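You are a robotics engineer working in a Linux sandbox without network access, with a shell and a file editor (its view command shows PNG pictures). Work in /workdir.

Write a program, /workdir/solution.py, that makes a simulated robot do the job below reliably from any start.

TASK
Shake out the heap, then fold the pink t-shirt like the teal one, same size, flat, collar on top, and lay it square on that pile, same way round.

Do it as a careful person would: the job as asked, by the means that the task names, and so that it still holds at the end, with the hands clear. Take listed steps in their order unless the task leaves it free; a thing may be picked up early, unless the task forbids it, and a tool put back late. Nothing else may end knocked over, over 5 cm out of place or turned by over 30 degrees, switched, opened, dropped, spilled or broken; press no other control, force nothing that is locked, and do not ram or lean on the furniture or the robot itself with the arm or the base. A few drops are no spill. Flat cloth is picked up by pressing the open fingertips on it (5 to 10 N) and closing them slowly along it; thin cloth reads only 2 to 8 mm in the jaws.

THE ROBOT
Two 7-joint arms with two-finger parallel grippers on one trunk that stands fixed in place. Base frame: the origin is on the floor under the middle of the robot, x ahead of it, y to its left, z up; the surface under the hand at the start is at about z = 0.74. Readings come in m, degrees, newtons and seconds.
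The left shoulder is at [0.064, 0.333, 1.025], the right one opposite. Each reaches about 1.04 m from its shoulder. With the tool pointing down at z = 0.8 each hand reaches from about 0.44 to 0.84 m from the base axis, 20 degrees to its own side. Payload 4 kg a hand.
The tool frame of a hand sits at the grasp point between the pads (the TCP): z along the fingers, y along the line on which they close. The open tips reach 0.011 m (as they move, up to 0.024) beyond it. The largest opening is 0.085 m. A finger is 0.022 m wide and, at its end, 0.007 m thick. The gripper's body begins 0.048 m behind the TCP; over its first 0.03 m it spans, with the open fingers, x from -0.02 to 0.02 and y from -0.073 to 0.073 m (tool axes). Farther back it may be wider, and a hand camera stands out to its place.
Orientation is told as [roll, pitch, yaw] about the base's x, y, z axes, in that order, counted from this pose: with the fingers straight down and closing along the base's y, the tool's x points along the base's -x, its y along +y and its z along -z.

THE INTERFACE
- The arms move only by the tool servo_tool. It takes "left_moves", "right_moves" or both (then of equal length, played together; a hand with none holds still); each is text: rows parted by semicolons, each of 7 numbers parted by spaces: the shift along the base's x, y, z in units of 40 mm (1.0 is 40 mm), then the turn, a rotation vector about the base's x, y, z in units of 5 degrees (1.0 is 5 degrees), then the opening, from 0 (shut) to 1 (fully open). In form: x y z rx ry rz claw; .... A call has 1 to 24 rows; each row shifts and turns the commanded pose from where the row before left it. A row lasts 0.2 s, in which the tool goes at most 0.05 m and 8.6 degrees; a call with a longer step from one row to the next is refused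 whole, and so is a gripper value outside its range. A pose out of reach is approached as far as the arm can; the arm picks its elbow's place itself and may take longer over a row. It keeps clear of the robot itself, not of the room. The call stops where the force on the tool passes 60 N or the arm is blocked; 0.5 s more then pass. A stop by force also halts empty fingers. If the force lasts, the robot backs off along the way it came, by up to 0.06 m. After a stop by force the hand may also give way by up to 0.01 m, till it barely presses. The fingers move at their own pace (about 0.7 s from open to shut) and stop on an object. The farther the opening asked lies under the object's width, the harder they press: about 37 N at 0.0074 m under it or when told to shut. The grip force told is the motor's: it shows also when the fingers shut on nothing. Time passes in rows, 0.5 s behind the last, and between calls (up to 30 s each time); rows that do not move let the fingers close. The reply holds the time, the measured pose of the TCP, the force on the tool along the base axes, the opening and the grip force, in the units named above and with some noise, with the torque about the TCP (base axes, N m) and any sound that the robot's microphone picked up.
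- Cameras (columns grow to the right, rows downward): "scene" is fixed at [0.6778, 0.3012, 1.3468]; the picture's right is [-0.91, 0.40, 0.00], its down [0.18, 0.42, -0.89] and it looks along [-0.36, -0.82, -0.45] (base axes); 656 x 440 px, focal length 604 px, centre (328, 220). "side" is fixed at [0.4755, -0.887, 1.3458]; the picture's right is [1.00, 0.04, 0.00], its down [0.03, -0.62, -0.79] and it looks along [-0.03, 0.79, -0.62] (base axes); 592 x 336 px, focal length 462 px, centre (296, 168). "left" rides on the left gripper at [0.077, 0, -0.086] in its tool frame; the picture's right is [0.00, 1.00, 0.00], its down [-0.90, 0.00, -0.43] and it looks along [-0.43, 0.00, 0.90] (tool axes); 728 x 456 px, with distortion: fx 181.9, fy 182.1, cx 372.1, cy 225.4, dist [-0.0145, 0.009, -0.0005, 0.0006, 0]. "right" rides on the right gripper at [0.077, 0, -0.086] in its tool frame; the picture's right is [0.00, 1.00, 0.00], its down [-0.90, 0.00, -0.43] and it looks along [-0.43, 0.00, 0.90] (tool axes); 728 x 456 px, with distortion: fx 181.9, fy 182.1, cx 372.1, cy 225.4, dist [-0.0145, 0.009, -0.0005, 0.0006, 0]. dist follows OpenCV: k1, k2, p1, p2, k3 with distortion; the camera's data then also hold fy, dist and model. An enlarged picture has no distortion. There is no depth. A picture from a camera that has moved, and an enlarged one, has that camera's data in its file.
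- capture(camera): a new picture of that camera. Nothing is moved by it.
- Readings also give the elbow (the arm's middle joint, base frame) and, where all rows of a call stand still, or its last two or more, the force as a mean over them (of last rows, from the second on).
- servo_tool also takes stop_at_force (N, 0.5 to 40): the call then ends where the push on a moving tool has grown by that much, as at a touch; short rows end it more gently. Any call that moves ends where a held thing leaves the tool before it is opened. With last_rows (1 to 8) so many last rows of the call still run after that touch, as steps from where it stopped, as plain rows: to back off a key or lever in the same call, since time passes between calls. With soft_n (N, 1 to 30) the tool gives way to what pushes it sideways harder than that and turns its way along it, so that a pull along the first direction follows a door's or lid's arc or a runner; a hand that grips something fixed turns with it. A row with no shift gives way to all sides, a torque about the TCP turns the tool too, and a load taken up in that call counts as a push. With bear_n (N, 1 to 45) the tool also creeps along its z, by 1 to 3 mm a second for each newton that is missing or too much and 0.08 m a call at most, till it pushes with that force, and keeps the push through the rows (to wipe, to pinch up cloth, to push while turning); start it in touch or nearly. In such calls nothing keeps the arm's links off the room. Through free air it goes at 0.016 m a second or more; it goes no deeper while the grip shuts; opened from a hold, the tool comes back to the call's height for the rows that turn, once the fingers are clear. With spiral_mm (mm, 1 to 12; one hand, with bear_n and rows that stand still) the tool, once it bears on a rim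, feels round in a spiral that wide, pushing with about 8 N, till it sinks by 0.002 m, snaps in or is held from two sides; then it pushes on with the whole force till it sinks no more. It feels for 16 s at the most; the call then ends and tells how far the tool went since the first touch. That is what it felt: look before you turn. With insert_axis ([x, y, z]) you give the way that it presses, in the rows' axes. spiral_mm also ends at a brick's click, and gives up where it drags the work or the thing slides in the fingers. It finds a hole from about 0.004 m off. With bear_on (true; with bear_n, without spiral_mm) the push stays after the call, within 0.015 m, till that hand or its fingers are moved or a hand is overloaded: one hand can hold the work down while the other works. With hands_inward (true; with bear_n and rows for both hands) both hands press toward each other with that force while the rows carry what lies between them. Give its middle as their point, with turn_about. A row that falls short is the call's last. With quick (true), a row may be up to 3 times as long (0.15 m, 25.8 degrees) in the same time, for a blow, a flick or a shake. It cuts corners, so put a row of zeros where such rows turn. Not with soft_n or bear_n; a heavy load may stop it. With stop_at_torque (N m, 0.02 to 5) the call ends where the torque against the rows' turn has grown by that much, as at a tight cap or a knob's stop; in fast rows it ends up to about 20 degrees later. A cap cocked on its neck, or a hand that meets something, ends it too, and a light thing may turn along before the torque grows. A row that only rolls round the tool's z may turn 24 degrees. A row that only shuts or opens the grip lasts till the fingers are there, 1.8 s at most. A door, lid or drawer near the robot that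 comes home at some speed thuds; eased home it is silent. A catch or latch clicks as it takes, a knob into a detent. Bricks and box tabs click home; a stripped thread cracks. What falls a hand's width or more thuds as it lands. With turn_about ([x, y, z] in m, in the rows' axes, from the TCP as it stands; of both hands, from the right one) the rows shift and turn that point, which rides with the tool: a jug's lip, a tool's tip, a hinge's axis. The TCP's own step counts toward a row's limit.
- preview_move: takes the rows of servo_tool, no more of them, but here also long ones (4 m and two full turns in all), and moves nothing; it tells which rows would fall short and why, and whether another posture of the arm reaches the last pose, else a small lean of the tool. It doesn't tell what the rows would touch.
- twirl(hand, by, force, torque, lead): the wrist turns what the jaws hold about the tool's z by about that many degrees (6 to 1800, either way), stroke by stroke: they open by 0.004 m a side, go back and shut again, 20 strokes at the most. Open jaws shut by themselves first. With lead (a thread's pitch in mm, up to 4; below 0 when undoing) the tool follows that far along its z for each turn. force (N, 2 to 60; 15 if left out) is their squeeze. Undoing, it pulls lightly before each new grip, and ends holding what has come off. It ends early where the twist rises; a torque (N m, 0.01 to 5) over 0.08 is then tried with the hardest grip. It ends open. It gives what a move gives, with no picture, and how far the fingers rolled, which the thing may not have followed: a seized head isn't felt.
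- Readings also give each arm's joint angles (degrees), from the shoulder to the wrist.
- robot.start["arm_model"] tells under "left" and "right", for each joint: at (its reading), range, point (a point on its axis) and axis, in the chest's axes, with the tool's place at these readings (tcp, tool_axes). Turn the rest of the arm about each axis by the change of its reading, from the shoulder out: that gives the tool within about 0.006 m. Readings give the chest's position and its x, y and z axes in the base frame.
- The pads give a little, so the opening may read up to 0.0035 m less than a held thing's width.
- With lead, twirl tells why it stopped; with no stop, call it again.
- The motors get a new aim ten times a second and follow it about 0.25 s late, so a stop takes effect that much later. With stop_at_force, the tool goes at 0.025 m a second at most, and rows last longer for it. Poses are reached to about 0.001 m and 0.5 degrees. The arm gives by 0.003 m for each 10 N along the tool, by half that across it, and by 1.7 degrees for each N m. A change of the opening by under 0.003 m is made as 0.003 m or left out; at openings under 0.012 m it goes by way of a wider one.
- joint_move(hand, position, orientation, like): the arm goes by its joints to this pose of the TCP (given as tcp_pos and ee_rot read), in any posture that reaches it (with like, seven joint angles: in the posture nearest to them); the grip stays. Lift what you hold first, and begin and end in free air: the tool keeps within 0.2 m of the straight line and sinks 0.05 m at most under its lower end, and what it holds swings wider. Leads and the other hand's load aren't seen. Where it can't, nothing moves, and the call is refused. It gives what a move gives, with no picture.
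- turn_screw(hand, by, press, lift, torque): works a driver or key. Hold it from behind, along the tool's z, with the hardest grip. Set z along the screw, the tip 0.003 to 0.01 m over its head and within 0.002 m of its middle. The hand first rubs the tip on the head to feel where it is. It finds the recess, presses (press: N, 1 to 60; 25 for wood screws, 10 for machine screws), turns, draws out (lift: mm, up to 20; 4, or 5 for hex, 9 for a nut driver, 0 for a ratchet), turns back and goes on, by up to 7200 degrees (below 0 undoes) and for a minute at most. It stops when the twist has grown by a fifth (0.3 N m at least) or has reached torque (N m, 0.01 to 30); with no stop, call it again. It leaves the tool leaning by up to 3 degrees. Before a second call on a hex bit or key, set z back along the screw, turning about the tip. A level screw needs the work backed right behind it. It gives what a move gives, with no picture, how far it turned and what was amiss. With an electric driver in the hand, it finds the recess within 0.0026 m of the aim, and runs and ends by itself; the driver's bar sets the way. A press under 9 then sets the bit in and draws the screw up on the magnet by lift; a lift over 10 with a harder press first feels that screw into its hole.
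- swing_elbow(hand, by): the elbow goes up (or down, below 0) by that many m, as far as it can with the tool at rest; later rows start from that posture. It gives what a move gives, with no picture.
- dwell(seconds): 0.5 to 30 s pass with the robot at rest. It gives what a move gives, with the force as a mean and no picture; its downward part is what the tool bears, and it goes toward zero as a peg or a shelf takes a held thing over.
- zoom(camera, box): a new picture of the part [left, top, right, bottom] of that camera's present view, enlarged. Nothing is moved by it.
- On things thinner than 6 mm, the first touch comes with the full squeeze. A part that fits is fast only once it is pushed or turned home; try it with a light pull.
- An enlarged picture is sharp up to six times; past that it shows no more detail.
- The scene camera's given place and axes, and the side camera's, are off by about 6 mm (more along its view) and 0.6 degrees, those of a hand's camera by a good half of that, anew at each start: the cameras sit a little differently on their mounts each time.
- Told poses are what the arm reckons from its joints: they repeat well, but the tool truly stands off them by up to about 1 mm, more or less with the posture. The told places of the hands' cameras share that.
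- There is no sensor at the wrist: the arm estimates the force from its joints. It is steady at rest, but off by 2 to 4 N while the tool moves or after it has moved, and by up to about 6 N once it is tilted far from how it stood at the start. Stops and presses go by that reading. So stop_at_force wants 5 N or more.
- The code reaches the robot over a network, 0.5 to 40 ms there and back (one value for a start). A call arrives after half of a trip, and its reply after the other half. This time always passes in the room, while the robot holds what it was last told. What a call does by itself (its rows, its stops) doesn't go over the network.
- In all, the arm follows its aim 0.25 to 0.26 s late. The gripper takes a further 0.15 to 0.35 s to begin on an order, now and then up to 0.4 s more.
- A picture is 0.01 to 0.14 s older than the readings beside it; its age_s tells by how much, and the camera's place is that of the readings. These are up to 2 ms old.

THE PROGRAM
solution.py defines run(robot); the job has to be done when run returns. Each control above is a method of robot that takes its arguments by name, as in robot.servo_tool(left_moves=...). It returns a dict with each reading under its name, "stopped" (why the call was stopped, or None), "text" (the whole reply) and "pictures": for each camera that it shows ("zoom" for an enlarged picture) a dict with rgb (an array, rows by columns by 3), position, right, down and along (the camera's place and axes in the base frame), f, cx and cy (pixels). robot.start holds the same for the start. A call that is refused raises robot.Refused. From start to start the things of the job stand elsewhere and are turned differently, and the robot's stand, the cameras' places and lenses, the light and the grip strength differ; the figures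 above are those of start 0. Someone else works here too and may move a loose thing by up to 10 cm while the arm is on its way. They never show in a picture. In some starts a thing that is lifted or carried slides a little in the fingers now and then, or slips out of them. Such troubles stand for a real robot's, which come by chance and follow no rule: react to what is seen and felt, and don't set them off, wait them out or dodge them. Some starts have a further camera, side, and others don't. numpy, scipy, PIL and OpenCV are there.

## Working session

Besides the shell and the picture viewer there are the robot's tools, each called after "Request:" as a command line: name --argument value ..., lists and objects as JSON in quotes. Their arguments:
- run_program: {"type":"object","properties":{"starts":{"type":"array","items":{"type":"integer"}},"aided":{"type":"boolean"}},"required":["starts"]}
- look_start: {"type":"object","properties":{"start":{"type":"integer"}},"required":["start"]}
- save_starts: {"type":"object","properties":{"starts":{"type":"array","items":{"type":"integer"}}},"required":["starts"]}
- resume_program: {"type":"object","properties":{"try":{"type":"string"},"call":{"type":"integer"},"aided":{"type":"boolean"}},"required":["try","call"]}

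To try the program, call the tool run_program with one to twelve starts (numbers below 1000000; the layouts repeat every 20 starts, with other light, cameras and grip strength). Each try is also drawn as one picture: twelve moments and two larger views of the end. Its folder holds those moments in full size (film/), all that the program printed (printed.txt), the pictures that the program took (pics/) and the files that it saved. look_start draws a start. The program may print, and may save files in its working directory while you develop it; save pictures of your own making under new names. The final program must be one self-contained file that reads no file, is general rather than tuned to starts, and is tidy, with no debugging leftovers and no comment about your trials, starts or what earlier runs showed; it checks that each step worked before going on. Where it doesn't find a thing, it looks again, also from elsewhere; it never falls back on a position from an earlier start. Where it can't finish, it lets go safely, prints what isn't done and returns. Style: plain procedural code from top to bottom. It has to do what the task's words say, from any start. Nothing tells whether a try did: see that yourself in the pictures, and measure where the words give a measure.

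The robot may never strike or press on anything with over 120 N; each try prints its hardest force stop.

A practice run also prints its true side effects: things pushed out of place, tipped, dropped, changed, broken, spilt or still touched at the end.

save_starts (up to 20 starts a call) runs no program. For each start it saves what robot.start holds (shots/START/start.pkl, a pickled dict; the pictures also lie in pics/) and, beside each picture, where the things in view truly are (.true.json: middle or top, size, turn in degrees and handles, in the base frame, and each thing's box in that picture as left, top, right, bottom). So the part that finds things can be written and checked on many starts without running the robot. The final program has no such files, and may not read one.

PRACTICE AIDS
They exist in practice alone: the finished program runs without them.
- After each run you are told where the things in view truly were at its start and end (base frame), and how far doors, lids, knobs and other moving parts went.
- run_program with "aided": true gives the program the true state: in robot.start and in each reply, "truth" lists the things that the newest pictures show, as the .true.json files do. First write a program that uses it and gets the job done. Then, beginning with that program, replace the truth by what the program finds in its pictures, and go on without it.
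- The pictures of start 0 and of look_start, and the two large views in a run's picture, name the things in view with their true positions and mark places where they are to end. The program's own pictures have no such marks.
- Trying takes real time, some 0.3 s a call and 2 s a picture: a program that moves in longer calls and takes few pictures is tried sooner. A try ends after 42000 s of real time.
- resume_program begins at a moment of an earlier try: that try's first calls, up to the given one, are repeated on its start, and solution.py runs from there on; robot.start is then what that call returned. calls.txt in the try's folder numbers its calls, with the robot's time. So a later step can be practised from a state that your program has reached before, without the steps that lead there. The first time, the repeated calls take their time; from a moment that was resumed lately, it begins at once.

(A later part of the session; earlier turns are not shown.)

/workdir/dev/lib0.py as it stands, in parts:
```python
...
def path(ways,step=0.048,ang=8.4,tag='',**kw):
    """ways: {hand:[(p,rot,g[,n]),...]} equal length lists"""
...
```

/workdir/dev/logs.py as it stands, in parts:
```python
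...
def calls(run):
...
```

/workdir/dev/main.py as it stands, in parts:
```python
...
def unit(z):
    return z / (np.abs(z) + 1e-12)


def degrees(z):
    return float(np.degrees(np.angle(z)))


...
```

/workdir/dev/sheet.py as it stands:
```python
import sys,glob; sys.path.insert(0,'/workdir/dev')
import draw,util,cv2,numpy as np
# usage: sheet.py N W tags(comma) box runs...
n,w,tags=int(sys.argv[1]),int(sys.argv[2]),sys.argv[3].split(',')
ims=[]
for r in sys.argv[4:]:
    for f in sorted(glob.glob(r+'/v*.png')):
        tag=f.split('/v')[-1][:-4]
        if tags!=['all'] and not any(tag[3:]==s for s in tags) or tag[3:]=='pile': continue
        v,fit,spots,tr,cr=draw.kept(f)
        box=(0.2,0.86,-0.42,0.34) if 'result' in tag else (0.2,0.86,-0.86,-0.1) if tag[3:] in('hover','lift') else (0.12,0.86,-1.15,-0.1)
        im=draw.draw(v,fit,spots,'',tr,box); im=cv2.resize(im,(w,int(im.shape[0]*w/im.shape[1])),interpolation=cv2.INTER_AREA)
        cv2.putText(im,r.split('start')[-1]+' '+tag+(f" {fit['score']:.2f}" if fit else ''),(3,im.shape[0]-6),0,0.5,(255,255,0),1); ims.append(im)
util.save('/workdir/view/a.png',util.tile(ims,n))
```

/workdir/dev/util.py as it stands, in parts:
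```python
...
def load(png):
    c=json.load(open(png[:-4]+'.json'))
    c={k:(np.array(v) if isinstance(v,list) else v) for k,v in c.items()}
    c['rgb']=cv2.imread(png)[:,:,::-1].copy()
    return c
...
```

View /workdir/view/a.png

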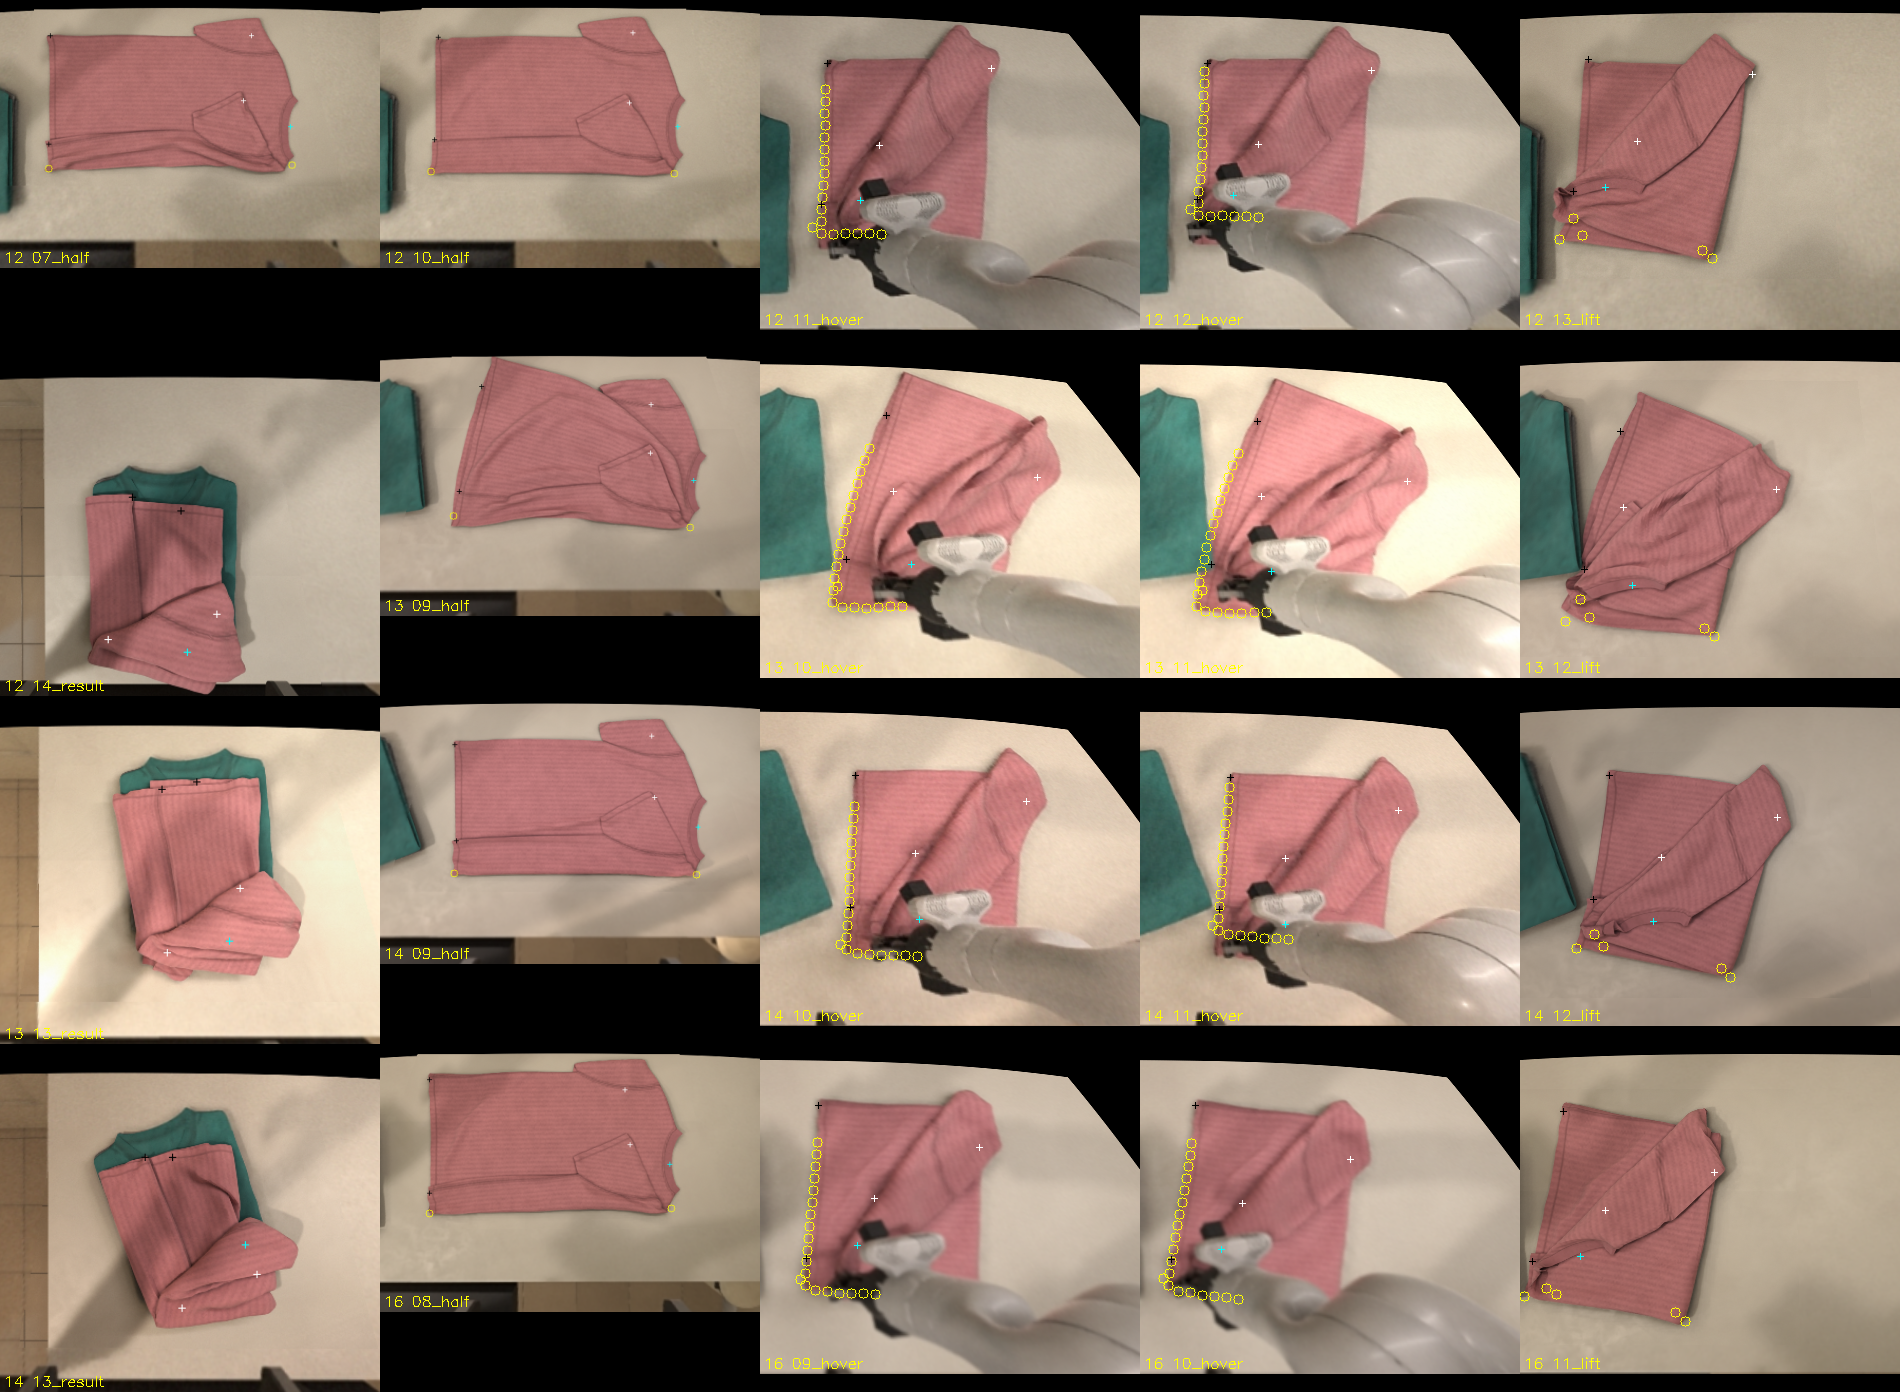

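```bash
cd /workdir; python3 dev/sheet.py 5 380 half,hover,lift,result runs/010_start{17,20,22,23}; cp view/a.png view/b.png; python3 - <<'EOF'
import sys,glob; sys.path.insert(0,'/workdir/dev')
import util,cv2
ims=[]
for k in (16,22):
    ims+= [cv2.imread(f)[...,::-1] for f in sorted(glob.glob(f'/workdir/runs/010_start{k}/pics/*.png'))[-14:] if 'zoom' not in f][-9:]
    print([f[-14:] for f in sorted(glob.glob(f'/workdir/runs/010_start{k}/pics/*.png'))[-24:]])
EOF
tail -n 40 runs/010_start16/log.txt | cut -c1-250
```

```text
['/170_right.png', 's/174_left.png', 's/176_left.png', 's/182_left.png', '/183_right.png', 's/184_zoom.png', 's/185_zoom.png', 's/186_zoom.png', 's/187_zoom.png', '/192_scene.png', '/193_right.png', 's/194_left.png', 's/195_side.png', 's/197_left.png', '/199_scene.png', '/200_right.png', 's/201_left.png', 's/202_side.png', '/204_scene.png', '/205_right.png', 's/206_left.png', 's/207_side.png', 's/221_left.png', 's/222_left.png']
['/197_right.png', 's/198_left.png', 's/199_side.png', 's/201_left.png', '/203_scene.png', '/204_right.png', 's/205_left.png', 's/206_side.png', '/208_scene.png', '/209_right.png', 's/210_left.png', 's/211_side.png', 's/219_left.png', 's/220_left.png', 's/221_zoom.png', 's/222_zoom.png', 's/223_zoom.png', 's/224_zoom.png', '/225_scene.png', '/226_right.png', 's/227_left.png', 's/228_side.png', 's/229_left.png', 's/230_left.png']
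   pic 207_side.png flap {'own_corners': [[0.652, -0.061, 1.015], [0.614, 0.072, 0.781], [0.546, 0.106, 0.78], [0.54, -0.076, 0.888]], 'lies_open': 0.17, 'neck': [0.653, -0.068, 0.963]}
[panel 8r] real 134 sim 279.4 (+2.2)  
     l:[0.5884, 0.185, 0.8261] F[-5.6, -1.3, -0.1] w0.0061 g16.0 q[1, 45, -1, 88, -33, 51, 20] [  1.   0. -25.] 
     r:[0.3484, 0.1654, 0.825] F[3.6, 2.0, 3.8] w0.0048 g12.3 q[-97, -72, -105, 56, -58, 97, -29] [  1.  -3. -12.]
[let go 6r] real 179 sim 283.1 (+3.7)  
     l:[0.5916, 0.2149, 0.9962] F[-0.1, 0.7, 0.0] w0.0381 g0.1 q[-1, 33, 2, 76, -28, 74, 10] [  1.   0. -25.] 
     r:[0.3434, 0.1959, 0.9938] F[-0.9, 3.4, 2.1] w0.0387 g0.1 q[-101, -61, -103, 38, -56, 111, -38] [ 1. -0. -7.]
REFUSED joint_move it found no way there; nothing moved
TROUBLE it found no way there; nothing moved
[put down 1r] real 8 sim 286.2 (+3.1)  
     l:[0.5916, 0.215, 0.9969] F[0.0, 0.8, -0.6] w0.068 g0.1 q[-1, 33, 2, 76, -28, 74, 10] [  1.   0. -26.]
[put down 1r] real 6 sim 288.3 (+2.1)  
     r:[0.3438, 0.1956, 0.996] F[-1.4, 2.7, 0.5] w0.068 g0.0 q[-101, -61, -103, 37, -56, 111, -38] [ 1. -1. -8.]
[put down 3r] real 3 sim 289.5 (+1.2)  
     r:[0.3431, -0.0048, 1.0618] F[-0.7, 3.6, 1.7] w0.0675 g0.0 q[-89, -44, -91, 76, -38, 102, -9] [ 1. -1. -8.]
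[put down 3r] real 3 sim 290.6 (+1.1)  
     l:[0.5911, 0.4146, 1.0594] F[0.4, -1.2, -2.4] w0.068 g0.0 q[-21, 38, 4, 56, -26, 96, 22] [  1.   0. -26.]
[lookout] real 10 sim 294.5 (+3.9)  
     r:[0.4183, -0.6199, 1.2396] F[-0.5, 2.1, 0.1] w0.0675 g0.0 q[-50, 23, -19, 43, 5, 111, 35] [0. 5. 0.]
[ 1r] real 4 sim 295.8 (+1.3)  
     r:[0.4183, -0.6201, 1.2394] F[-0.8, 2.5, 0.5] w0.0851 g0.0 q[-50, 23, -19, 43, 5, 111, 35] [0. 5. 0.]
[lookout] real 11 sim 300.1 (+4.3)  
     l:[0.4381, 0.0, 1.1899] F[0.6, 1.0, 0.1] w0.068 g0.0 q[30, 28, -30, 46, 19, 105, -51] [0. 5. 0.]
[ 1r] real 3 sim 301.2 (+1.1)  
     l:[0.4381, 0.0, 1.1898] F[0.8, 1.1, 0.1] w0.0851 g0.0 q[30, 28, -30, 46, 19, 105, -51] [0. 5. 0.]
   pic 221_left.png glance {'own_corners': [[0.646, 0.135, 0.791], [0.614, 0.072, 0.781], [0.546, 0.106, 0.78], [0.535, 0.011, 0.793]], 'lies_open': 0.26, 'neck': [0.64, 0.082, 0.785]}
  follow pile 0.088 (-0+0j) 0.382 [0.508, 0.05, 0.769] -89.0
   pic 222_left.png glance {'own_corners': [[0.646, 0.135, 0.791], [0.614, 0.072, 0.781], [0.546, 0.106, 0.78], [0.535, 0.011, 0.793]], 'lies_open': 0.26, 'neck': [0.64, 0.082, 0.785]}
Traceback (most recent call last):
  File "solution.py", line 1204, in run
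    crease, avoid, pair = open_further(crease, avoid)
                          ~~~~~~~~~~~~^^^^^^^^^^^^^^^
  File "solution.py", line 936, in open_further
    late(7500)  #D
    ~~~~^^^^^^
  File "solution.py", line 51, in late
    if time.time() - now["t0"] > limit: raise TimeoutError("late")  #D
                                        ^^^^^^^^^^^^^^^^^^^^^^^^^^
TimeoutError: late
```

View /workdir/view/b.png

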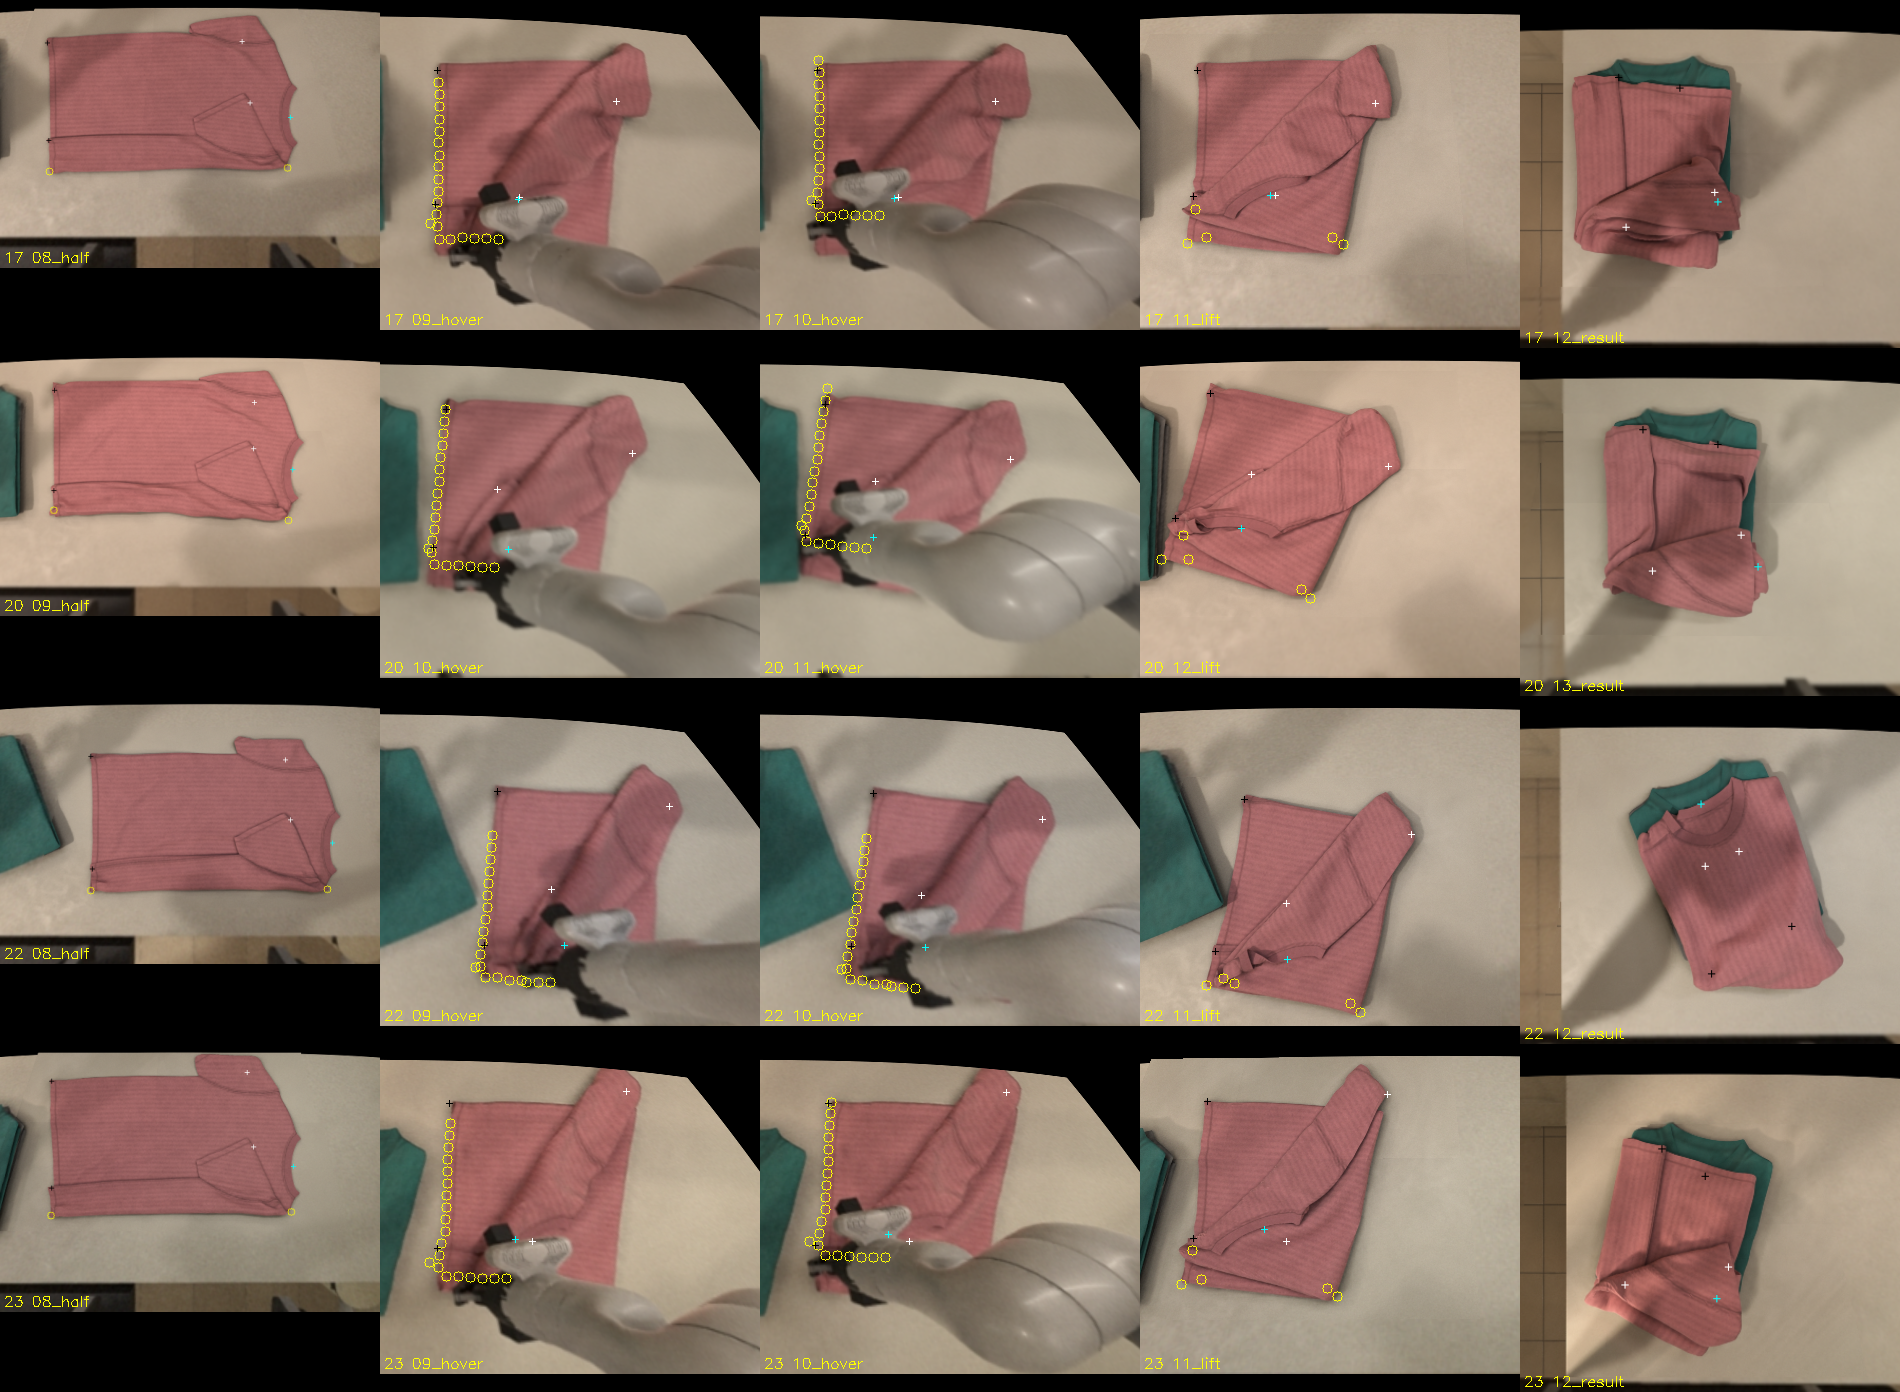

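View /workdir/runs/010_start16/film.png

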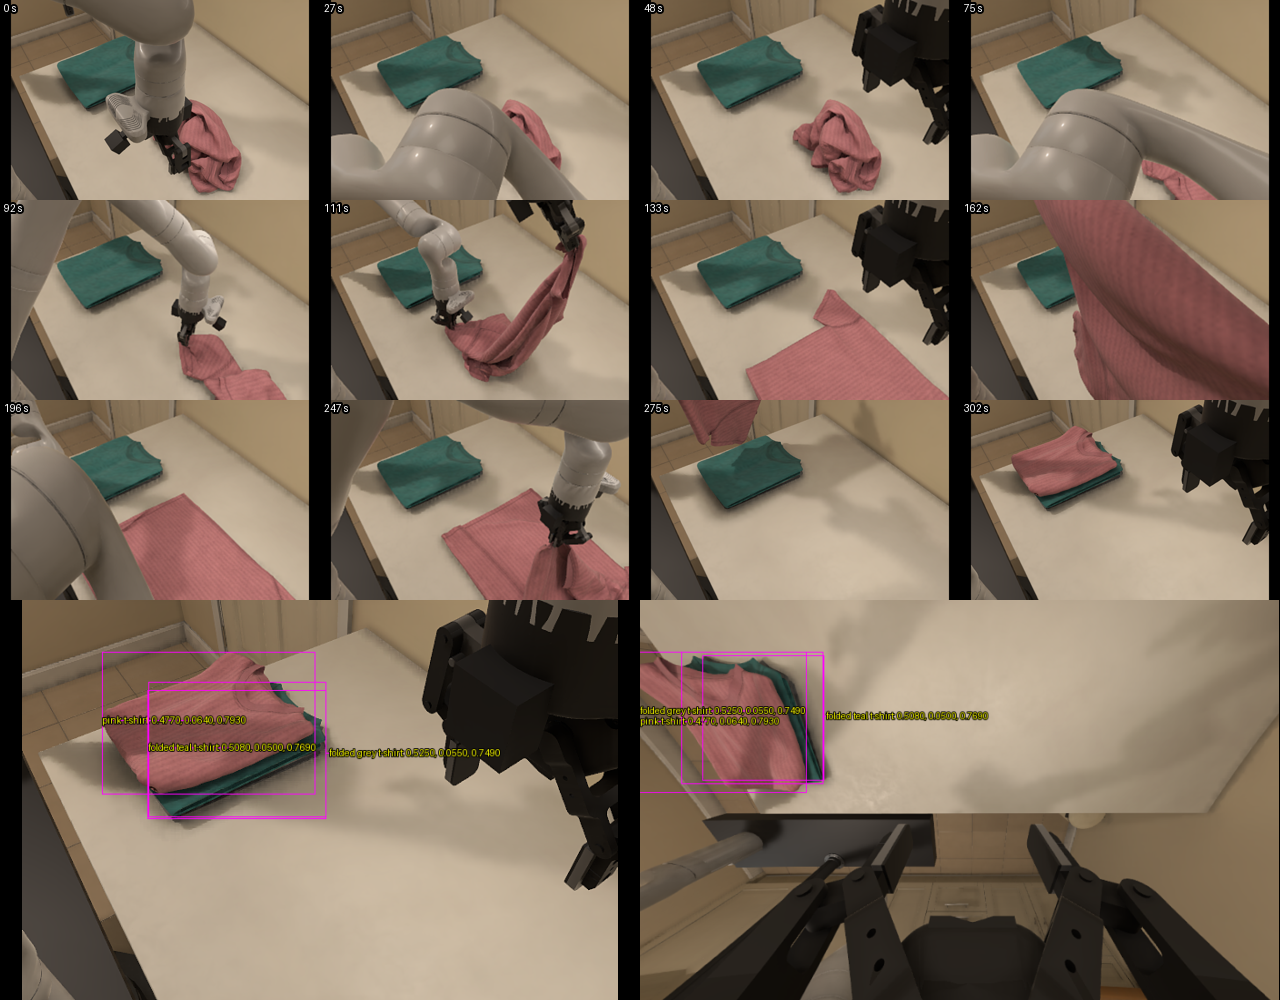

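```bash
cd /workdir; cat > dev/t6.py <<'EOF'
import sys,glob,pickle,re; sys.path.insert(0,'/workdir/dev')
import numpy as np, draw, logs
import main as M
for r in sorted(glob.glob(sys.argv[1])):
    fs=sorted(glob.glob(r+'/v*.pkl'))
    for f0,f in zip(fs,fs[1:]):
        if not f.endswith('half.pkl'): continue
        fit,spots,tr,cr=pickle.load(open(f,'rb')); l,rr=spots[:2]; al=M.unit(l-rr); inw=-1j*al
        P=[complex(*p[:2]) for p in tr['own_corners']+[tr['neck']]]
        loc=[((p-l)/inw) for p in P]
        fit0,sp0,tr0,_=pickle.load(open(f0,'rb')); P0=[complex(*p[:2]) for p in tr0['own_corners']+[tr0['neck']]]
        print(r[-7:],'L',np.round(l,3),'ang',round(M.degrees(inw),1),'len',round(abs(l-rr),3),' '.join(f'({z.real:.3f},{z.imag:.3f})' for z in loc),'| hold-neck',round((sp0[1]-P0[4]).real,3),'hold-hemcorner',round(min(abs(sp0[0]-p) for p in P0[:2]),3),'span',round(abs(sp0[0]-sp0[1]),3))
    t=0;out=[]
    for c in logs.calls(r):
        t+=c['real']
        if c['tag'] in('swing','carry','panel','turn'): out.append(f"{c['tag']}:{t}")
    print('     ',' '.join(out))
EOF
python3 dev/t6.py 'runs/010_start*'; grep -n "" runs/010_start17/calls.txt | sed -n '135,215p' | cut -c1-110
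```

```text
start12 L (0.392-0.236j) ang 0.9 len 0.672 (0.068,-0.002) (0.369,-0.009) (0.360,-0.565) (0.181,-0.541) (0.105,-0.669) | hold-neck 0.146 hold-hemcorner 0.074 span 0.596
start12 L (0.384-0.242j) ang -0.6 len 0.672 (0.087,-0.008) (0.371,-0.016) (0.389,-0.555) (0.197,-0.546) (0.131,-0.681) | hold-neck 0.149 hold-hemcorner 0.096 span 0.622
      swing:4938 swing:5559 swing:6318 swing:7011 carry:7485 carry:7625 turn:8391 panel:8699
start13 L (0.394-0.303j) ang -2.8 len 0.655 (0.069,-0.014) (0.362,-0.061) (0.335,-0.531) (0.201,-0.537) (0.130,-0.660) | hold-neck 0.151 hold-hemcorner 0.09 span 0.608
      swing:7734 swing:8381 carry:8783 carry:8858 turn:9243 panel:9472
start14 L (0.367-0.306j) ang -0.3 len 0.67 (0.091,-0.006) (0.357,-0.001) (0.384,-0.544) (0.214,-0.554) (0.132,-0.673) | hold-neck 0.144 hold-hemcorner 0.09 span 0.631
      swing:6116 swing:6826 swing:7554 carry:8070 carry:8190 turn:8813 panel:9003
      swing:8137
start16 L (0.39-0.238j) ang 1.1 len 0.668 (0.056,-0.001) (0.370,-0.007) (0.331,-0.546) (0.180,-0.557) (0.122,-0.666) | hold-neck 0.156 hold-hemcorner 0.074 span 0.615
      swing:5497 swing:6115 carry:6475 carry:6656 turn:7612 panel:8082
start17 L (0.383-0.238j) ang 1.0 len 0.658 (0.087,-0.000) (0.356,0.000) (0.352,-0.538) (0.182,-0.557) (0.139,-0.669) | hold-neck 0.16 hold-hemcorner 0.059 span 0.613
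      swing:4328 swing:4995 swing:5641 carry:6086 carry:6186 turn:7219 panel:7832
start18 L (0.362-0.294j) ang 1.0 len 0.63 (0.050,-0.031) (0.340,0.024) (0.356,-0.534) (0.190,-0.515) (0.129,-0.637) | hold-neck 0.151 hold-hemcorner 0.033 span 0.573
      swing:6502 swing:7479 carry:7930 carry:8023
start19 L (0.382-0.236j) ang 0.0 len 0.682 (0.075,-0.010) (0.359,-0.022) (0.401,-0.563) (0.202,-0.564) (0.122,-0.685) | hold-neck 0.148 hold-hemcorner 0.089 span 0.627
      swing:4561 swing:5162 swing:5788 carry:6199 carry:6340
start20 L (0.409-0.249j) ang -2.4 len 0.649 (0.054,0.001) (0.332,0.012) (0.321,-0.542) (0.193,-0.545) (0.139,-0.656) | hold-neck 0.149 hold-hemcorner 0.087 span 0.618
      swing:6069 swing:6790 swing:7558 carry:7991 carry:8093 turn:8892 panel:9109
start21 L (0.43-0.249j) ang -2.8 len 0.643 (0.131,-0.044) (0.237,-0.050) (0.373,-0.467) (0.183,-0.573) (0.113,-0.644) | hold-neck 0.155 hold-hemcorner 0.049 span 0.589
      swing:3391 swing:4491 swing:5154 swing:5900 swing:8015 swing:8487 swing:8885
start22 L (0.319-0.352j) ang 0.5 len 0.654 (0.061,-0.004) (0.372,-0.004) (0.358,-0.541) (0.192,-0.553) (0.127,-0.669) | hold-neck 0.152 hold-hemcorner 0.07 span 0.611
      swing:3232 swing:5237 swing:5818 carry:6186 carry:6281 turn:7257 panel:7720
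start23 L (0.385-0.242j) ang 0.7 len 0.664 (0.076,-0.003) (0.371,-0.007) (0.387,-0.546) (0.183,-0.562) (0.127,-0.671) | hold-neck 0.151 hold-hemcorner 0.084 span 0.611
      swing:4111 swing:5292 swing:5978 carry:6354 carry:6482 turn:7508 panel:7993
135:135 233.7 s servo_tool
136:136 235.6 s servo_tool
137:137 235.6 s capture
138:138 236.7 s servo_tool
139:139 236.7 s capture
140:140 237.8 s servo_tool
141:141 240.3 s servo_tool
142:142 243.7 s joint_move
143:143 245.2 s servo_tool
144:144 245.2 s capture
145:145 245.4 s capture
146:146 245.5 s zoom
147:147 245.6 s zoom
148:148 245.7 s zoom
149:149 245.8 s zoom
150:150 249.4 s servo_tool
151:151 251.1 s servo_tool
152:152 253.0 s servo_tool
153:153 256.5 s servo_tool
154:154 256.5 s capture
155:155 256.5 s capture
156:156 256.6 s capture
157:157 256.6 s capture
158:158 259.3 s servo_tool
159:159 259.3 s capture
160:160 262.5 s servo_tool
161:161 262.5 s capture
162:162 262.5 s capture
163:163 262.6 s capture
164:164 262.6 s capture
165:165 264.9 s servo_tool
166:166 265.0 s capture
167:167 265.0 s capture
168:168 265.1 s capture
169:169 265.1 s capture
170:170 267.4 s servo_tool
171:171 269.7 s servo_tool
172:172 276.0 s joint_move
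173:173 277.5 s servo_tool
174:174 280.9 s joint_move
175:175 282.5 s servo_tool
176:176 282.5 s capture
177:177 282.7 s capture
178:178 282.8 s zoom
179:179 282.9 s zoom
180:180 283.0 s zoom
181:181 283.1 s zoom
182:182 283.5 s capture
183:183 283.5 s capture
184:184 283.6 s capture
185:185 283.6 s capture
186:186 283.7 s capture
187:187 283.9 s capture
```

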